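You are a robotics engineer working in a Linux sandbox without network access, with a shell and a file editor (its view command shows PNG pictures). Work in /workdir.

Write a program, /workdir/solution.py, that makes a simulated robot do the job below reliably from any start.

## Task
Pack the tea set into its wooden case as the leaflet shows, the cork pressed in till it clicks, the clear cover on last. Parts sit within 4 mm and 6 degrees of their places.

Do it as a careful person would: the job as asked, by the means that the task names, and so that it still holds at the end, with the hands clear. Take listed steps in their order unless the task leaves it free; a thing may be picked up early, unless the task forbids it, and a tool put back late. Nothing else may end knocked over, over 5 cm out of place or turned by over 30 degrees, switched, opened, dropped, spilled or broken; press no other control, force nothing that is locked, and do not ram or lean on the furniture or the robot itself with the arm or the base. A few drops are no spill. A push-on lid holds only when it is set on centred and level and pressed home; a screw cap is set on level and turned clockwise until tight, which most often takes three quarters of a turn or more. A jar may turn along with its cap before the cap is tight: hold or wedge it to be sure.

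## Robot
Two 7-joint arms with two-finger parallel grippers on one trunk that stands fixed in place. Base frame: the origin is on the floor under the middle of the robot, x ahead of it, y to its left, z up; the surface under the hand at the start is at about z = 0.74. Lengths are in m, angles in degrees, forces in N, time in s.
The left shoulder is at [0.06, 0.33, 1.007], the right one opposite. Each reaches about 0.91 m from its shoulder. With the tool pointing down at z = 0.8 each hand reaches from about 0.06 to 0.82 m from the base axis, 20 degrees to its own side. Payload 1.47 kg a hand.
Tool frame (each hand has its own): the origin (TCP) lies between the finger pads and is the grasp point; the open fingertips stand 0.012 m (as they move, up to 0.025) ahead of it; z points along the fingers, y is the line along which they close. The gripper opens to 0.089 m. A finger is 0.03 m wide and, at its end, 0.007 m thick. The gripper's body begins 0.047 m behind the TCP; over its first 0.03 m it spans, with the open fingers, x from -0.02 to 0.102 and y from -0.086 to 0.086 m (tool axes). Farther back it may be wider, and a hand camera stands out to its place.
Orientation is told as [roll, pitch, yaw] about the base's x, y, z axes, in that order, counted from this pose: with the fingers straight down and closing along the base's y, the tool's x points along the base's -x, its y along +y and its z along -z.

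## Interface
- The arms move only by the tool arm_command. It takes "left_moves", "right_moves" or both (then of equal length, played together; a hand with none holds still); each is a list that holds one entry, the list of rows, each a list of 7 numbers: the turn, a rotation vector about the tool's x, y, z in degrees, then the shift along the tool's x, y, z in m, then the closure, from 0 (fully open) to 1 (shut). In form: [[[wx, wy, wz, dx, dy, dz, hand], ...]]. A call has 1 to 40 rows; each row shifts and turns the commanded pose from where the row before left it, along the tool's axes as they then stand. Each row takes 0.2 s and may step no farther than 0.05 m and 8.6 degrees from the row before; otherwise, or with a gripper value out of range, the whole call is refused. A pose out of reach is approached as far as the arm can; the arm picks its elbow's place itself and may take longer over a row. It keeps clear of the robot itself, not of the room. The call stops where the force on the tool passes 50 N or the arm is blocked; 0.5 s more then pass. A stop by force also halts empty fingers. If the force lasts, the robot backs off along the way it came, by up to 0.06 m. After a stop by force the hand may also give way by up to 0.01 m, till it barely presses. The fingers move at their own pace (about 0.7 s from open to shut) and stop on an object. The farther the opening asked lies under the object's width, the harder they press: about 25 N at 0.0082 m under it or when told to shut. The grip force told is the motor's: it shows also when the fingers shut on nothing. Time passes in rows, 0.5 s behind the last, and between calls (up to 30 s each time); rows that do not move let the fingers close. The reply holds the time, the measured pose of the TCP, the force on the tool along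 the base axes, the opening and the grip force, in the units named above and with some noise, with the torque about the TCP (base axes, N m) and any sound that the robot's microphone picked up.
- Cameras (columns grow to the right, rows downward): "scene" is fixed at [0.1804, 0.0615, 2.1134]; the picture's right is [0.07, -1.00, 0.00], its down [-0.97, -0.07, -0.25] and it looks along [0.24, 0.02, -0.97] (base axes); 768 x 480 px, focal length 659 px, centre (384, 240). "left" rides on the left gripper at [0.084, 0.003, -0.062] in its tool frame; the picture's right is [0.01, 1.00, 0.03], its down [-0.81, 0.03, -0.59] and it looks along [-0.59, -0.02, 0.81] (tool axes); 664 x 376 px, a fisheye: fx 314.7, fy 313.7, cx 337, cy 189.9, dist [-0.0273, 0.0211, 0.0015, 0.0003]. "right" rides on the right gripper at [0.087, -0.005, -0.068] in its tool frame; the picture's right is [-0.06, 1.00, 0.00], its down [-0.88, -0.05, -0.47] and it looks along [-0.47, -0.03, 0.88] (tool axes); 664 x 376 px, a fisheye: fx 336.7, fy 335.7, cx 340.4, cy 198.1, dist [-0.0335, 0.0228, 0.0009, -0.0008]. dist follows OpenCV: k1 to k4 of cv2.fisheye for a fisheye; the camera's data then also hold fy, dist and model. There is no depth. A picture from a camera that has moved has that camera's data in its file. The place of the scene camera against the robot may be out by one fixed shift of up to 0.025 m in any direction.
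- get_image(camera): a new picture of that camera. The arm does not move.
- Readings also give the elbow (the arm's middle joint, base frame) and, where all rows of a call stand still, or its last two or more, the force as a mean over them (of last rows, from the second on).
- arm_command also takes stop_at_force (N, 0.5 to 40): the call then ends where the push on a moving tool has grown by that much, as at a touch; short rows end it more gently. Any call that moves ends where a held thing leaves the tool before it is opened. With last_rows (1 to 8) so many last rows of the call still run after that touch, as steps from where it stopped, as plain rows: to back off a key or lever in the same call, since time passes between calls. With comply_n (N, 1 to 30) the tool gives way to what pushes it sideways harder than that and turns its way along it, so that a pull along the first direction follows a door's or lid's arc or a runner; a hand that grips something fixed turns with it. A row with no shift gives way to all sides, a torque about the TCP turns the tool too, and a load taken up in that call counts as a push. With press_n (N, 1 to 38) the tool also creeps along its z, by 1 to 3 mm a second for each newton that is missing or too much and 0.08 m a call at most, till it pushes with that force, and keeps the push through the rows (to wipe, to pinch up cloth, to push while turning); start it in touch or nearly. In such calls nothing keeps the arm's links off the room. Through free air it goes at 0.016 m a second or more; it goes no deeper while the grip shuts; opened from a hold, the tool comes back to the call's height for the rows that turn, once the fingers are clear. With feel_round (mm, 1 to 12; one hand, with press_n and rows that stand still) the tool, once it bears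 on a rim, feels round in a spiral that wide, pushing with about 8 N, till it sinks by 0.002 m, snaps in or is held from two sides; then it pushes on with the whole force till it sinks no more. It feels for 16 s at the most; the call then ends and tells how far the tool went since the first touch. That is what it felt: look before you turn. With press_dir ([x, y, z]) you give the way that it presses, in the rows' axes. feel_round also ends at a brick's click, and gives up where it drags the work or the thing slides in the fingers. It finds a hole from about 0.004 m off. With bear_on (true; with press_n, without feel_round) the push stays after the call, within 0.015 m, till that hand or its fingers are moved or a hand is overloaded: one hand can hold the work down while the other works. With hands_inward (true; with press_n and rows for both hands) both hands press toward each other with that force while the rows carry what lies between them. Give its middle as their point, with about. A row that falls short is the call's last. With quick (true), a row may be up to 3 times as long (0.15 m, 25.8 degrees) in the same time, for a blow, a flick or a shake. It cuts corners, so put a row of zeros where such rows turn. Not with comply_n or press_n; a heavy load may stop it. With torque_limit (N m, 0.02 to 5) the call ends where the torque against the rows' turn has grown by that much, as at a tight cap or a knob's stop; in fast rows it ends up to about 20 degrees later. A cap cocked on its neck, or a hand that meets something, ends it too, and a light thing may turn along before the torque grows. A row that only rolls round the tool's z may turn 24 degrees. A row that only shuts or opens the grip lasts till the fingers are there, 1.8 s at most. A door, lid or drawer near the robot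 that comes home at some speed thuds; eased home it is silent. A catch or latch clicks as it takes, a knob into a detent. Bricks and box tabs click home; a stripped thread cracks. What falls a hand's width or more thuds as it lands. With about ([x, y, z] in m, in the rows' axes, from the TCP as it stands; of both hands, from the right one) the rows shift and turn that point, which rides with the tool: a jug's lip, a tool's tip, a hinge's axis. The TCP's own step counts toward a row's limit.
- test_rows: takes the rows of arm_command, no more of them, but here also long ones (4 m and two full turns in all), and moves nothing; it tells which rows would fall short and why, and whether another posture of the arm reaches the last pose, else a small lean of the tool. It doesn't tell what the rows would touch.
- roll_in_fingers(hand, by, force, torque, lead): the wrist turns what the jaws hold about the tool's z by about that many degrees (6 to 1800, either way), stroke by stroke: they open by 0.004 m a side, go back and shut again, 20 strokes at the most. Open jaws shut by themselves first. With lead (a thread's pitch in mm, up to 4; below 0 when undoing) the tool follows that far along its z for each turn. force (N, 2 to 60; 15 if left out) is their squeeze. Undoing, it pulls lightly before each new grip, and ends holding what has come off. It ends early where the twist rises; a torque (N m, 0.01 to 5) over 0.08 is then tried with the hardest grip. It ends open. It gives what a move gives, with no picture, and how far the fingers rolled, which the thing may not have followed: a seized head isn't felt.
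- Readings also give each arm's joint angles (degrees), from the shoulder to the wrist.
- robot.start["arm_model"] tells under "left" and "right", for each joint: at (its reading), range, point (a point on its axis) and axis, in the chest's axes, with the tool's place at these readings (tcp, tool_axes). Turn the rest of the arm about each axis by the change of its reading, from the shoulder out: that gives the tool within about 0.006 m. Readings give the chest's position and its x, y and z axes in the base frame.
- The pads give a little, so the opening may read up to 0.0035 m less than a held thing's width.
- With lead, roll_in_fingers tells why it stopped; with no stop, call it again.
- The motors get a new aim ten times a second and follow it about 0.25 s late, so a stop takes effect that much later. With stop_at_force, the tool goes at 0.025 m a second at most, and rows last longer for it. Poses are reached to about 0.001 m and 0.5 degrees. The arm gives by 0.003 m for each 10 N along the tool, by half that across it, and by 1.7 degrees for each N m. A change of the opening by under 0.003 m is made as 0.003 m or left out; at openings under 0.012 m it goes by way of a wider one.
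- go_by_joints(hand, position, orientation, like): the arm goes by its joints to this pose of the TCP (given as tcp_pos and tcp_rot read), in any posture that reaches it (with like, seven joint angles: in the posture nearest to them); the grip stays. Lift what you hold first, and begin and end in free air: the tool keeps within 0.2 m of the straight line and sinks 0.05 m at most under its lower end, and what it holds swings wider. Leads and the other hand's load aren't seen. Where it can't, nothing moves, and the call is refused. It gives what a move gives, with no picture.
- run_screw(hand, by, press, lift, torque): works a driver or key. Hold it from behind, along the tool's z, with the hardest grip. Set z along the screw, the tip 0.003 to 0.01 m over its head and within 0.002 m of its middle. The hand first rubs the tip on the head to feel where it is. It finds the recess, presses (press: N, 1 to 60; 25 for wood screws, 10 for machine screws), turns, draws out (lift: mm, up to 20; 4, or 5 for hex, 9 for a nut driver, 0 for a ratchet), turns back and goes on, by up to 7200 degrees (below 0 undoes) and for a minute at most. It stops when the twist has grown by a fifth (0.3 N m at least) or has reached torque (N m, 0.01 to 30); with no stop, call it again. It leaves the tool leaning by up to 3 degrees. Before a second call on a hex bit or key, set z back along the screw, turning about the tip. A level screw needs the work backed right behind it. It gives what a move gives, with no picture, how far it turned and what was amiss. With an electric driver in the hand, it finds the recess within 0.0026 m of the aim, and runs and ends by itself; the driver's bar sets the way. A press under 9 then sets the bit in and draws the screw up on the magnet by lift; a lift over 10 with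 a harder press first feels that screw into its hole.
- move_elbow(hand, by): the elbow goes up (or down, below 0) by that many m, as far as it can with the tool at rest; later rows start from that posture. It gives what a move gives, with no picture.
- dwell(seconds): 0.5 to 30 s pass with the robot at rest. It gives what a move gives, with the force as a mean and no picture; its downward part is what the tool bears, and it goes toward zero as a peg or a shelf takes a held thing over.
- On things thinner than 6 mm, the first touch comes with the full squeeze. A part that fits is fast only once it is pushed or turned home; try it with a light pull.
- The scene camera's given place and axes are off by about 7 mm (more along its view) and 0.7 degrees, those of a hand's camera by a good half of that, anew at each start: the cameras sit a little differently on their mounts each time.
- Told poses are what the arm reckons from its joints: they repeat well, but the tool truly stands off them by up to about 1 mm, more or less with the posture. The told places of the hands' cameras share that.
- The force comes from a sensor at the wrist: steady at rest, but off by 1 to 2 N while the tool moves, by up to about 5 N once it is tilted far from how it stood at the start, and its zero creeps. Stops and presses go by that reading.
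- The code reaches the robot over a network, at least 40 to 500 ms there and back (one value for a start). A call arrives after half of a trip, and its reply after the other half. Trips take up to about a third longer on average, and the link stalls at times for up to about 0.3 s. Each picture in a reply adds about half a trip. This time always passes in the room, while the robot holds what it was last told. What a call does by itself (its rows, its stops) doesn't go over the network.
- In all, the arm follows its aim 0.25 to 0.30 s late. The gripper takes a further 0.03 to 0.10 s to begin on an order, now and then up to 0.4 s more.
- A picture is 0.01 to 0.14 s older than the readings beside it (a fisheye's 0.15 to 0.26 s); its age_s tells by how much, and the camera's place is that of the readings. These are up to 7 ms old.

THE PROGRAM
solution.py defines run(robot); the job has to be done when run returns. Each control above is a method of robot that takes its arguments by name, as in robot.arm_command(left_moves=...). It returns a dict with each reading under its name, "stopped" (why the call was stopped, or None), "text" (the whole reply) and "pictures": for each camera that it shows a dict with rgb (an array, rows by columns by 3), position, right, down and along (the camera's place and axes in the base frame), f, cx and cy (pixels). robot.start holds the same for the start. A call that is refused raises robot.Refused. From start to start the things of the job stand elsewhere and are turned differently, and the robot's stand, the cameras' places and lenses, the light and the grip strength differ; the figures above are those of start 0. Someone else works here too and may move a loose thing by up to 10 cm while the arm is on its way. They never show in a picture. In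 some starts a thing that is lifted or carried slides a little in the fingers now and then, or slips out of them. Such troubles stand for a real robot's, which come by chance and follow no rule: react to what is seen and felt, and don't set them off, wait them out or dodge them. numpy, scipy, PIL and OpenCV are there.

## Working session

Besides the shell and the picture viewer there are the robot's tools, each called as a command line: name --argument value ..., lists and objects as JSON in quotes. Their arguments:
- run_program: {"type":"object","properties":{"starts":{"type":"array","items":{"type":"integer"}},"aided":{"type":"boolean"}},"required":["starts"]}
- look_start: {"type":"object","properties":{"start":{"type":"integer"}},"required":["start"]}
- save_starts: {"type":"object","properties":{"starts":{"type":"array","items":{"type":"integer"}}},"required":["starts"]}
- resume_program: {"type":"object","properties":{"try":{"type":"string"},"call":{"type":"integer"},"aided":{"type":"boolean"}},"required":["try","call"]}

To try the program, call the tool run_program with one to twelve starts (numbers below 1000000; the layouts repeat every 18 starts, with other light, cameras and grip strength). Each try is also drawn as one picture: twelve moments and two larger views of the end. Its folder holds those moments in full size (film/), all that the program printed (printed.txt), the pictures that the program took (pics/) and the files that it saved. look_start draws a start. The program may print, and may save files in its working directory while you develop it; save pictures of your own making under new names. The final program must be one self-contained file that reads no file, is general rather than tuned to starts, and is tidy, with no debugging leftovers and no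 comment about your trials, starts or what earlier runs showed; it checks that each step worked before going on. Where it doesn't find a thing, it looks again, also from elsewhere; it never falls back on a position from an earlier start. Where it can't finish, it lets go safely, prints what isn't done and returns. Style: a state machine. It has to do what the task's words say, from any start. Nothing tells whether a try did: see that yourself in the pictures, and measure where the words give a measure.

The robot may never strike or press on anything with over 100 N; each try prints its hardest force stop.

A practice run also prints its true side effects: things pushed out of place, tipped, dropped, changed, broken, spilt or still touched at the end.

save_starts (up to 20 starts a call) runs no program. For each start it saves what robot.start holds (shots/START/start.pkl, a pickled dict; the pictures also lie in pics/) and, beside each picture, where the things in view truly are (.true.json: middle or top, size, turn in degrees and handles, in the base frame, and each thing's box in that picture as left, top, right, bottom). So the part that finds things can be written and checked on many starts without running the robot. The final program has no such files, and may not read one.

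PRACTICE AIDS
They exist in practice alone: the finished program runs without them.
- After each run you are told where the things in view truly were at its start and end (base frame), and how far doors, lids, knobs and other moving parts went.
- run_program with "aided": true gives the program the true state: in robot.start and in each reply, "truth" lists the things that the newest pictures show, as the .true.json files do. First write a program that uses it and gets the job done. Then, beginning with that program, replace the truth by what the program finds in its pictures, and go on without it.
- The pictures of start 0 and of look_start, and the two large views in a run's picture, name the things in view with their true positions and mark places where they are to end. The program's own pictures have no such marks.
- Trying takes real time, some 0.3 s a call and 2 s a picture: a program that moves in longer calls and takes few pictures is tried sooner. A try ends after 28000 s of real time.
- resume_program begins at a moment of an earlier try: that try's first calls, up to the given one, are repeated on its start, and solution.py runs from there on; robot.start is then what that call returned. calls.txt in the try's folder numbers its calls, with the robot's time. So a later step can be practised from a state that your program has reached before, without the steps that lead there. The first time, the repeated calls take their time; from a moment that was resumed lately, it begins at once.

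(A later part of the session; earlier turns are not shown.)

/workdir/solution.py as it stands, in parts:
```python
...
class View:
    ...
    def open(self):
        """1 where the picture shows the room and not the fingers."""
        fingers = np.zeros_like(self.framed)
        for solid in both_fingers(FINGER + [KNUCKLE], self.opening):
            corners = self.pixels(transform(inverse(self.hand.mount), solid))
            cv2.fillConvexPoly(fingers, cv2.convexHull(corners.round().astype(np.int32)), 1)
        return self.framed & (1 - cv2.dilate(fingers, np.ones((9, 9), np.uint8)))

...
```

```bash
cd /workdir/dev; cat > chk043.py <<'E'
import numpy as np
D={
145:((518,319,-77),[(526,284,13),(509,354,13)],[(466,380),(483,310),(499,240)],[(536,398),(536,397),(536,397)],(570,258),(553,329,-76),(519,319,-77),(760,815,802,806)),
129:((479,99,-94),[(476,65,-4),(481,134,-4)],[(448,170),(442,102),(438,33)],[(517,167),(518,166)],(508,29),(513,97,-92),(479,101,-94),(765,817,805,809)),
130:((476,281,-74),[(485,249,16),(466,315,16)],[(424,339),(462,205),(442,273)],[(490,358),(489,358)],(529,225),(509,291,-74),(476,282,106),(770,822,810,814)),
131:((563,73,-72),[(574,39,18),(552,107,19)],[(506,128),(550,-7),(529,62)],[(575,152),(574,152),(574,153)],(619,16),(597,84,-71),(562,72,-72),(764,819,806,810)),
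132:((559,36,78),[(552,1,-12),(565,69,-11)],[(512,-27),(524,44),(539,111)],[(607,97),(607,96),(606,97)],(579,-40),(592,29,-103),(559,36,78),(761,813,801,805)),
133:((511,343,-72),[(522,310,18),(501,376,-162)],[(457,397),(477,333),(500,268)],[(522,420),(524,420)],(564,288),(544,354,-72),(511,343,-72),(767,819,807,810)),
134:((462,385,-74),[(471,354,16),(453,417,17)],[(414,439),(432,374),(450,312)],[(475,457),(477,458),(477,457)],(514,330),(495,394,-74),(463,384,-74),(770,820,808,812)),
135:((540,124,-104),[(532,92,166),(548,155,166)],[(508,131),(525,194),(492,69)],[(587,179),(586,178),(586,180)],(556,52),(572,116,-103),(540,124,-104),(770,819,808,811)),
136:((566,100,-107),[(556,66,163),(576,135,-16)],[(553,180),(531,110),(511,43)],[(622,160),(622,159)],(580,21),(600,90,-106),(566,101,73),(772,827,815,818)),
138:((589,221,-76),[(596,189,14),(581,252,14)],[(558,212),(542,276),(574,151)],[(605,290),(606,290)],(635,166),(621,229,-76),(589,220,-76),(769,818,807,810)),
140:((563,80,-41),[(586,59,48),(538,101,48)],[(541,56),(589,14),(494,99)],[(537,146),(536,145)],(632,62),(584,103,-41),(563,79,139),(763,811,800,803)),
143:((464,-71,-91),[(463,-102,-1),(464,-41,-1)],[(433,-9),(432,-70),(431,-132)],[(495,-9),(495,-10)],(492,-134),(495,-72,-90),(463,-71,89),(770,817,806,809)),
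117:((539,126,-104),[(531,94,166),(547,157,166)],[(507,134),(525,198),(491,72)],[(587,182),(586,183),(586,182)],(555,55),(569,119,-105),(539,127,-104),(770,819,808,811)),
118:((566,98,-107),[(555,63,163),(577,132,-17)],[(554,177),(531,109),(510,39)],[(622,157)],(579,17),(599,87,-107),(567,98,73),(772,827,815,818)),
119:((477,235,-74),[(486,203,-164),(469,266,16)],[(446,227),(464,163),(428,289)],[(492,306),(492,305)],(527,180),(509,243,-75),(478,235,105),(768,818,807,810)),
120:((587,223,-75),[(596,191,15),(579,254,15)],[(557,214),(541,278),(572,153)],[(602,293),(602,294)],(635,168),(618,231,-75),(588,222,-75),(769,818,807,810)),
121:((489,223,-117),[(474,194,-28),(504,252,153)],[(430,180),(490,296),(461,238)],[(548,265),(548,266)],(488,150),(518,209,-118),(489,224,63),(759,808,797,800)),
122:((564,83,-41),[(588,62,49),(540,103,49)],[(544,60),(591,18),(496,100)],[(537,149),(538,148)],(634,65),(585,107,-41),(565,83,139),(763,811,800,803)),
123:((505,145,-92),[(503,111,178),(506,179,178)],[(468,81),(471,147),(473,215)],[(540,211)],(535,77),(539,143,-92),(505,146,87),(765,817,805,808)),
124:((489,246,-136),[(467,224,134),(512,268,134)],[(512,313),(467,269),(421,225)],[(557,268),(558,268)],(466,180),(512,224,-136),(490,245,-136),(767,815,804,807)),
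125:((467,-70,-92),[(467,-101,-1),(468,-39,-1)],[(438,-6),(437,-69),(435,-130)],[(500,-9)],(497,-133),(498,-71,-91),(467,-69,89),(770,817,806,809)),
126:((610,131,-97),[(606,100,173),(614,163,-7)],[(571,71),(579,134),(588,198)],[(649,190)],(633,64),(641,127,-98),(610,131,-97),(762,810,799,802)),
128:((485,238,-51),[(505,214,-142),(466,262,39)],[(422,267),(461,219),(499,170)],[(471,306),(470,306)],(548,209),(509,258,-51),(485,237,129),(756,804,793,796))}
w=lambda a,p:(a+p/2)%p-p/2;H=[]
for s,(L,S,C,M,K,F,V,Z) in D.items():
    yaw=F[2]+w(L[2]-F[2],180);a=np.radians(yaw);R=np.array([[np.cos(a),np.sin(a)],[-np.sin(a),np.cos(a)]])
    loc=lambda p:R@(np.array(p[:2],float)-L[:2])
    P=sorted(map(loc,S),key=lambda p:p[0])+sorted(map(loc,C),key=lambda p:p[0])+[loc(p) for p in M+[K,F,V]]
    N=np.array([(-.5,0),(.5,0),(-1,-.5),(0,-.5),(1,-.5)]+[(-1,.5)]*len(M)+[(1,.5),(0,.5),(0,0)])*67
    k=(np.array(P)*N).sum()/(N*N).sum();e=np.linalg.norm(P-k*N,axis=1);H.append((np.array(Z[1:])-Z[0])/k)
    print(s,'%.1fmm/%d°'%(e.max(),max(abs(w(F[2]-yaw,360)),abs(w(V[2]-yaw,180)),*[abs(w(p[2]-yaw-90,180)) for p in S])),end='; ')
print('\nlid, cork, cover heights',np.min(H,0).round(1),np.max(H,0).round(1))
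E
python3 chk043.py; cd ..; cat runs/043_*/printed.txt | sed 's/Setback in [a-z]*: //; s/the [a-z]* is not where/X is not where/' | sort | uniq -c; grep -l slipped runs/043_*/printed.txt | wc -l; cmp solution.py runs/043_start143/solution.py && echo "solution.py is the tested file"; python3 - <<'E'
import glob
from PIL import Image,ImageDraw
W=Image.new('RGB',(4*360,3*204))
for i,d in enumerate(sorted(glob.glob('runs/043_*'))):
    im=Image.open(sorted(glob.glob(d+'/pics/*.png'))[-1]).resize((360,204));ImageDraw.Draw(im).text((4,4),d[-3:],fill='yellow')
    W.paste(im,(i%4*360,i//4*204))
W.save('my/end043.png')
E
```

```text
145 1.9mm/1°; 129 2.5mm/2°; 130 1.7mm/0°; 131 2.2mm/1°; 132 2.7mm/1°; 133 1.7mm/0°; 134 2.6mm/1°; 135 1.5mm/1°; 136 1.6mm/1°; 138 1.7mm/0°; 140 1.3mm/1°; 143 1.9mm/1°; 117 2.0mm/1°; 118 1.7mm/0°; 119 2.3mm/1°; 120 2.1mm/0°; 121 1.3mm/1°; 122 1.6mm/0°; 123 2.3mm/1°; 124 1.4mm/0°; 125 1.4mm/1°; 126 1.7mm/1°; 128 1.0mm/1°; 
lid, cork, cover heights [50.1 38.6 41.8] [51.8 40.1 43.2]
     12 The tea set is packed.
      8 X is not where it was.
      2 the fingers missed the lid.
      9 the part slipped out of the fingers.
5
solution.py is the tested file
```

View /workdir/my/end043.png

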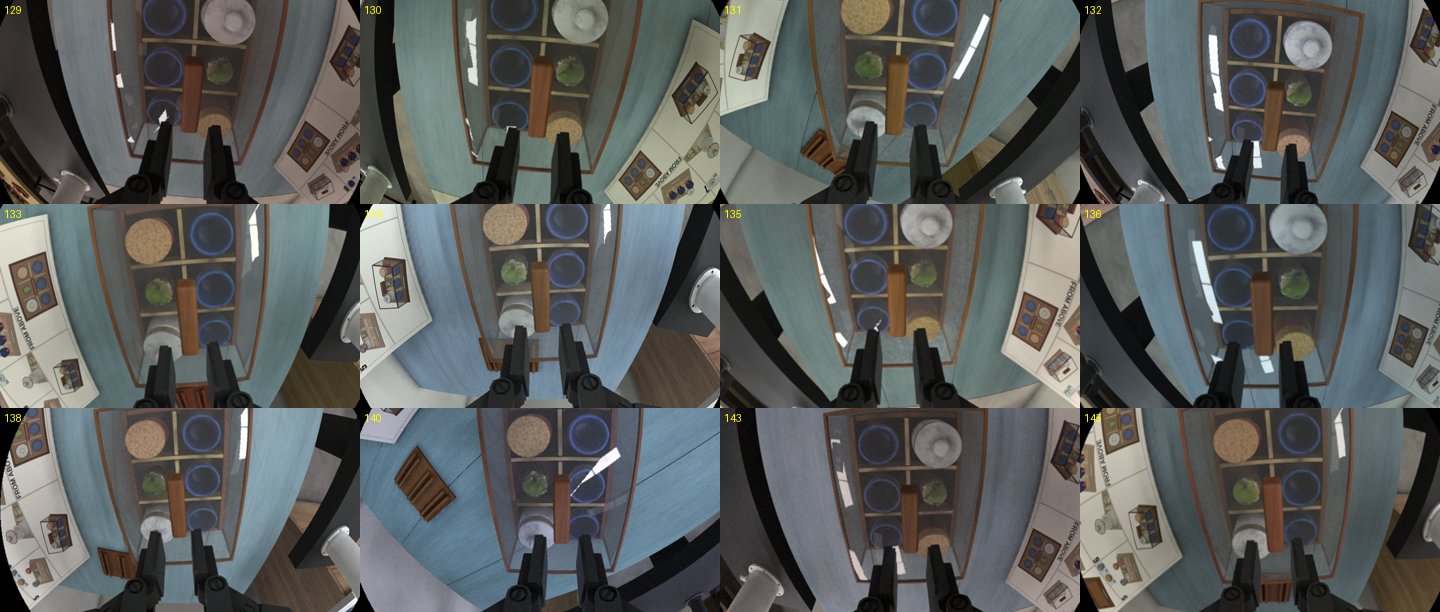

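```bash
cd /workdir && cmp solution.py dev/sol_043.py && echo same && python3 -m py_compile solution.py && echo compiles
```

```text
same
compiles
```

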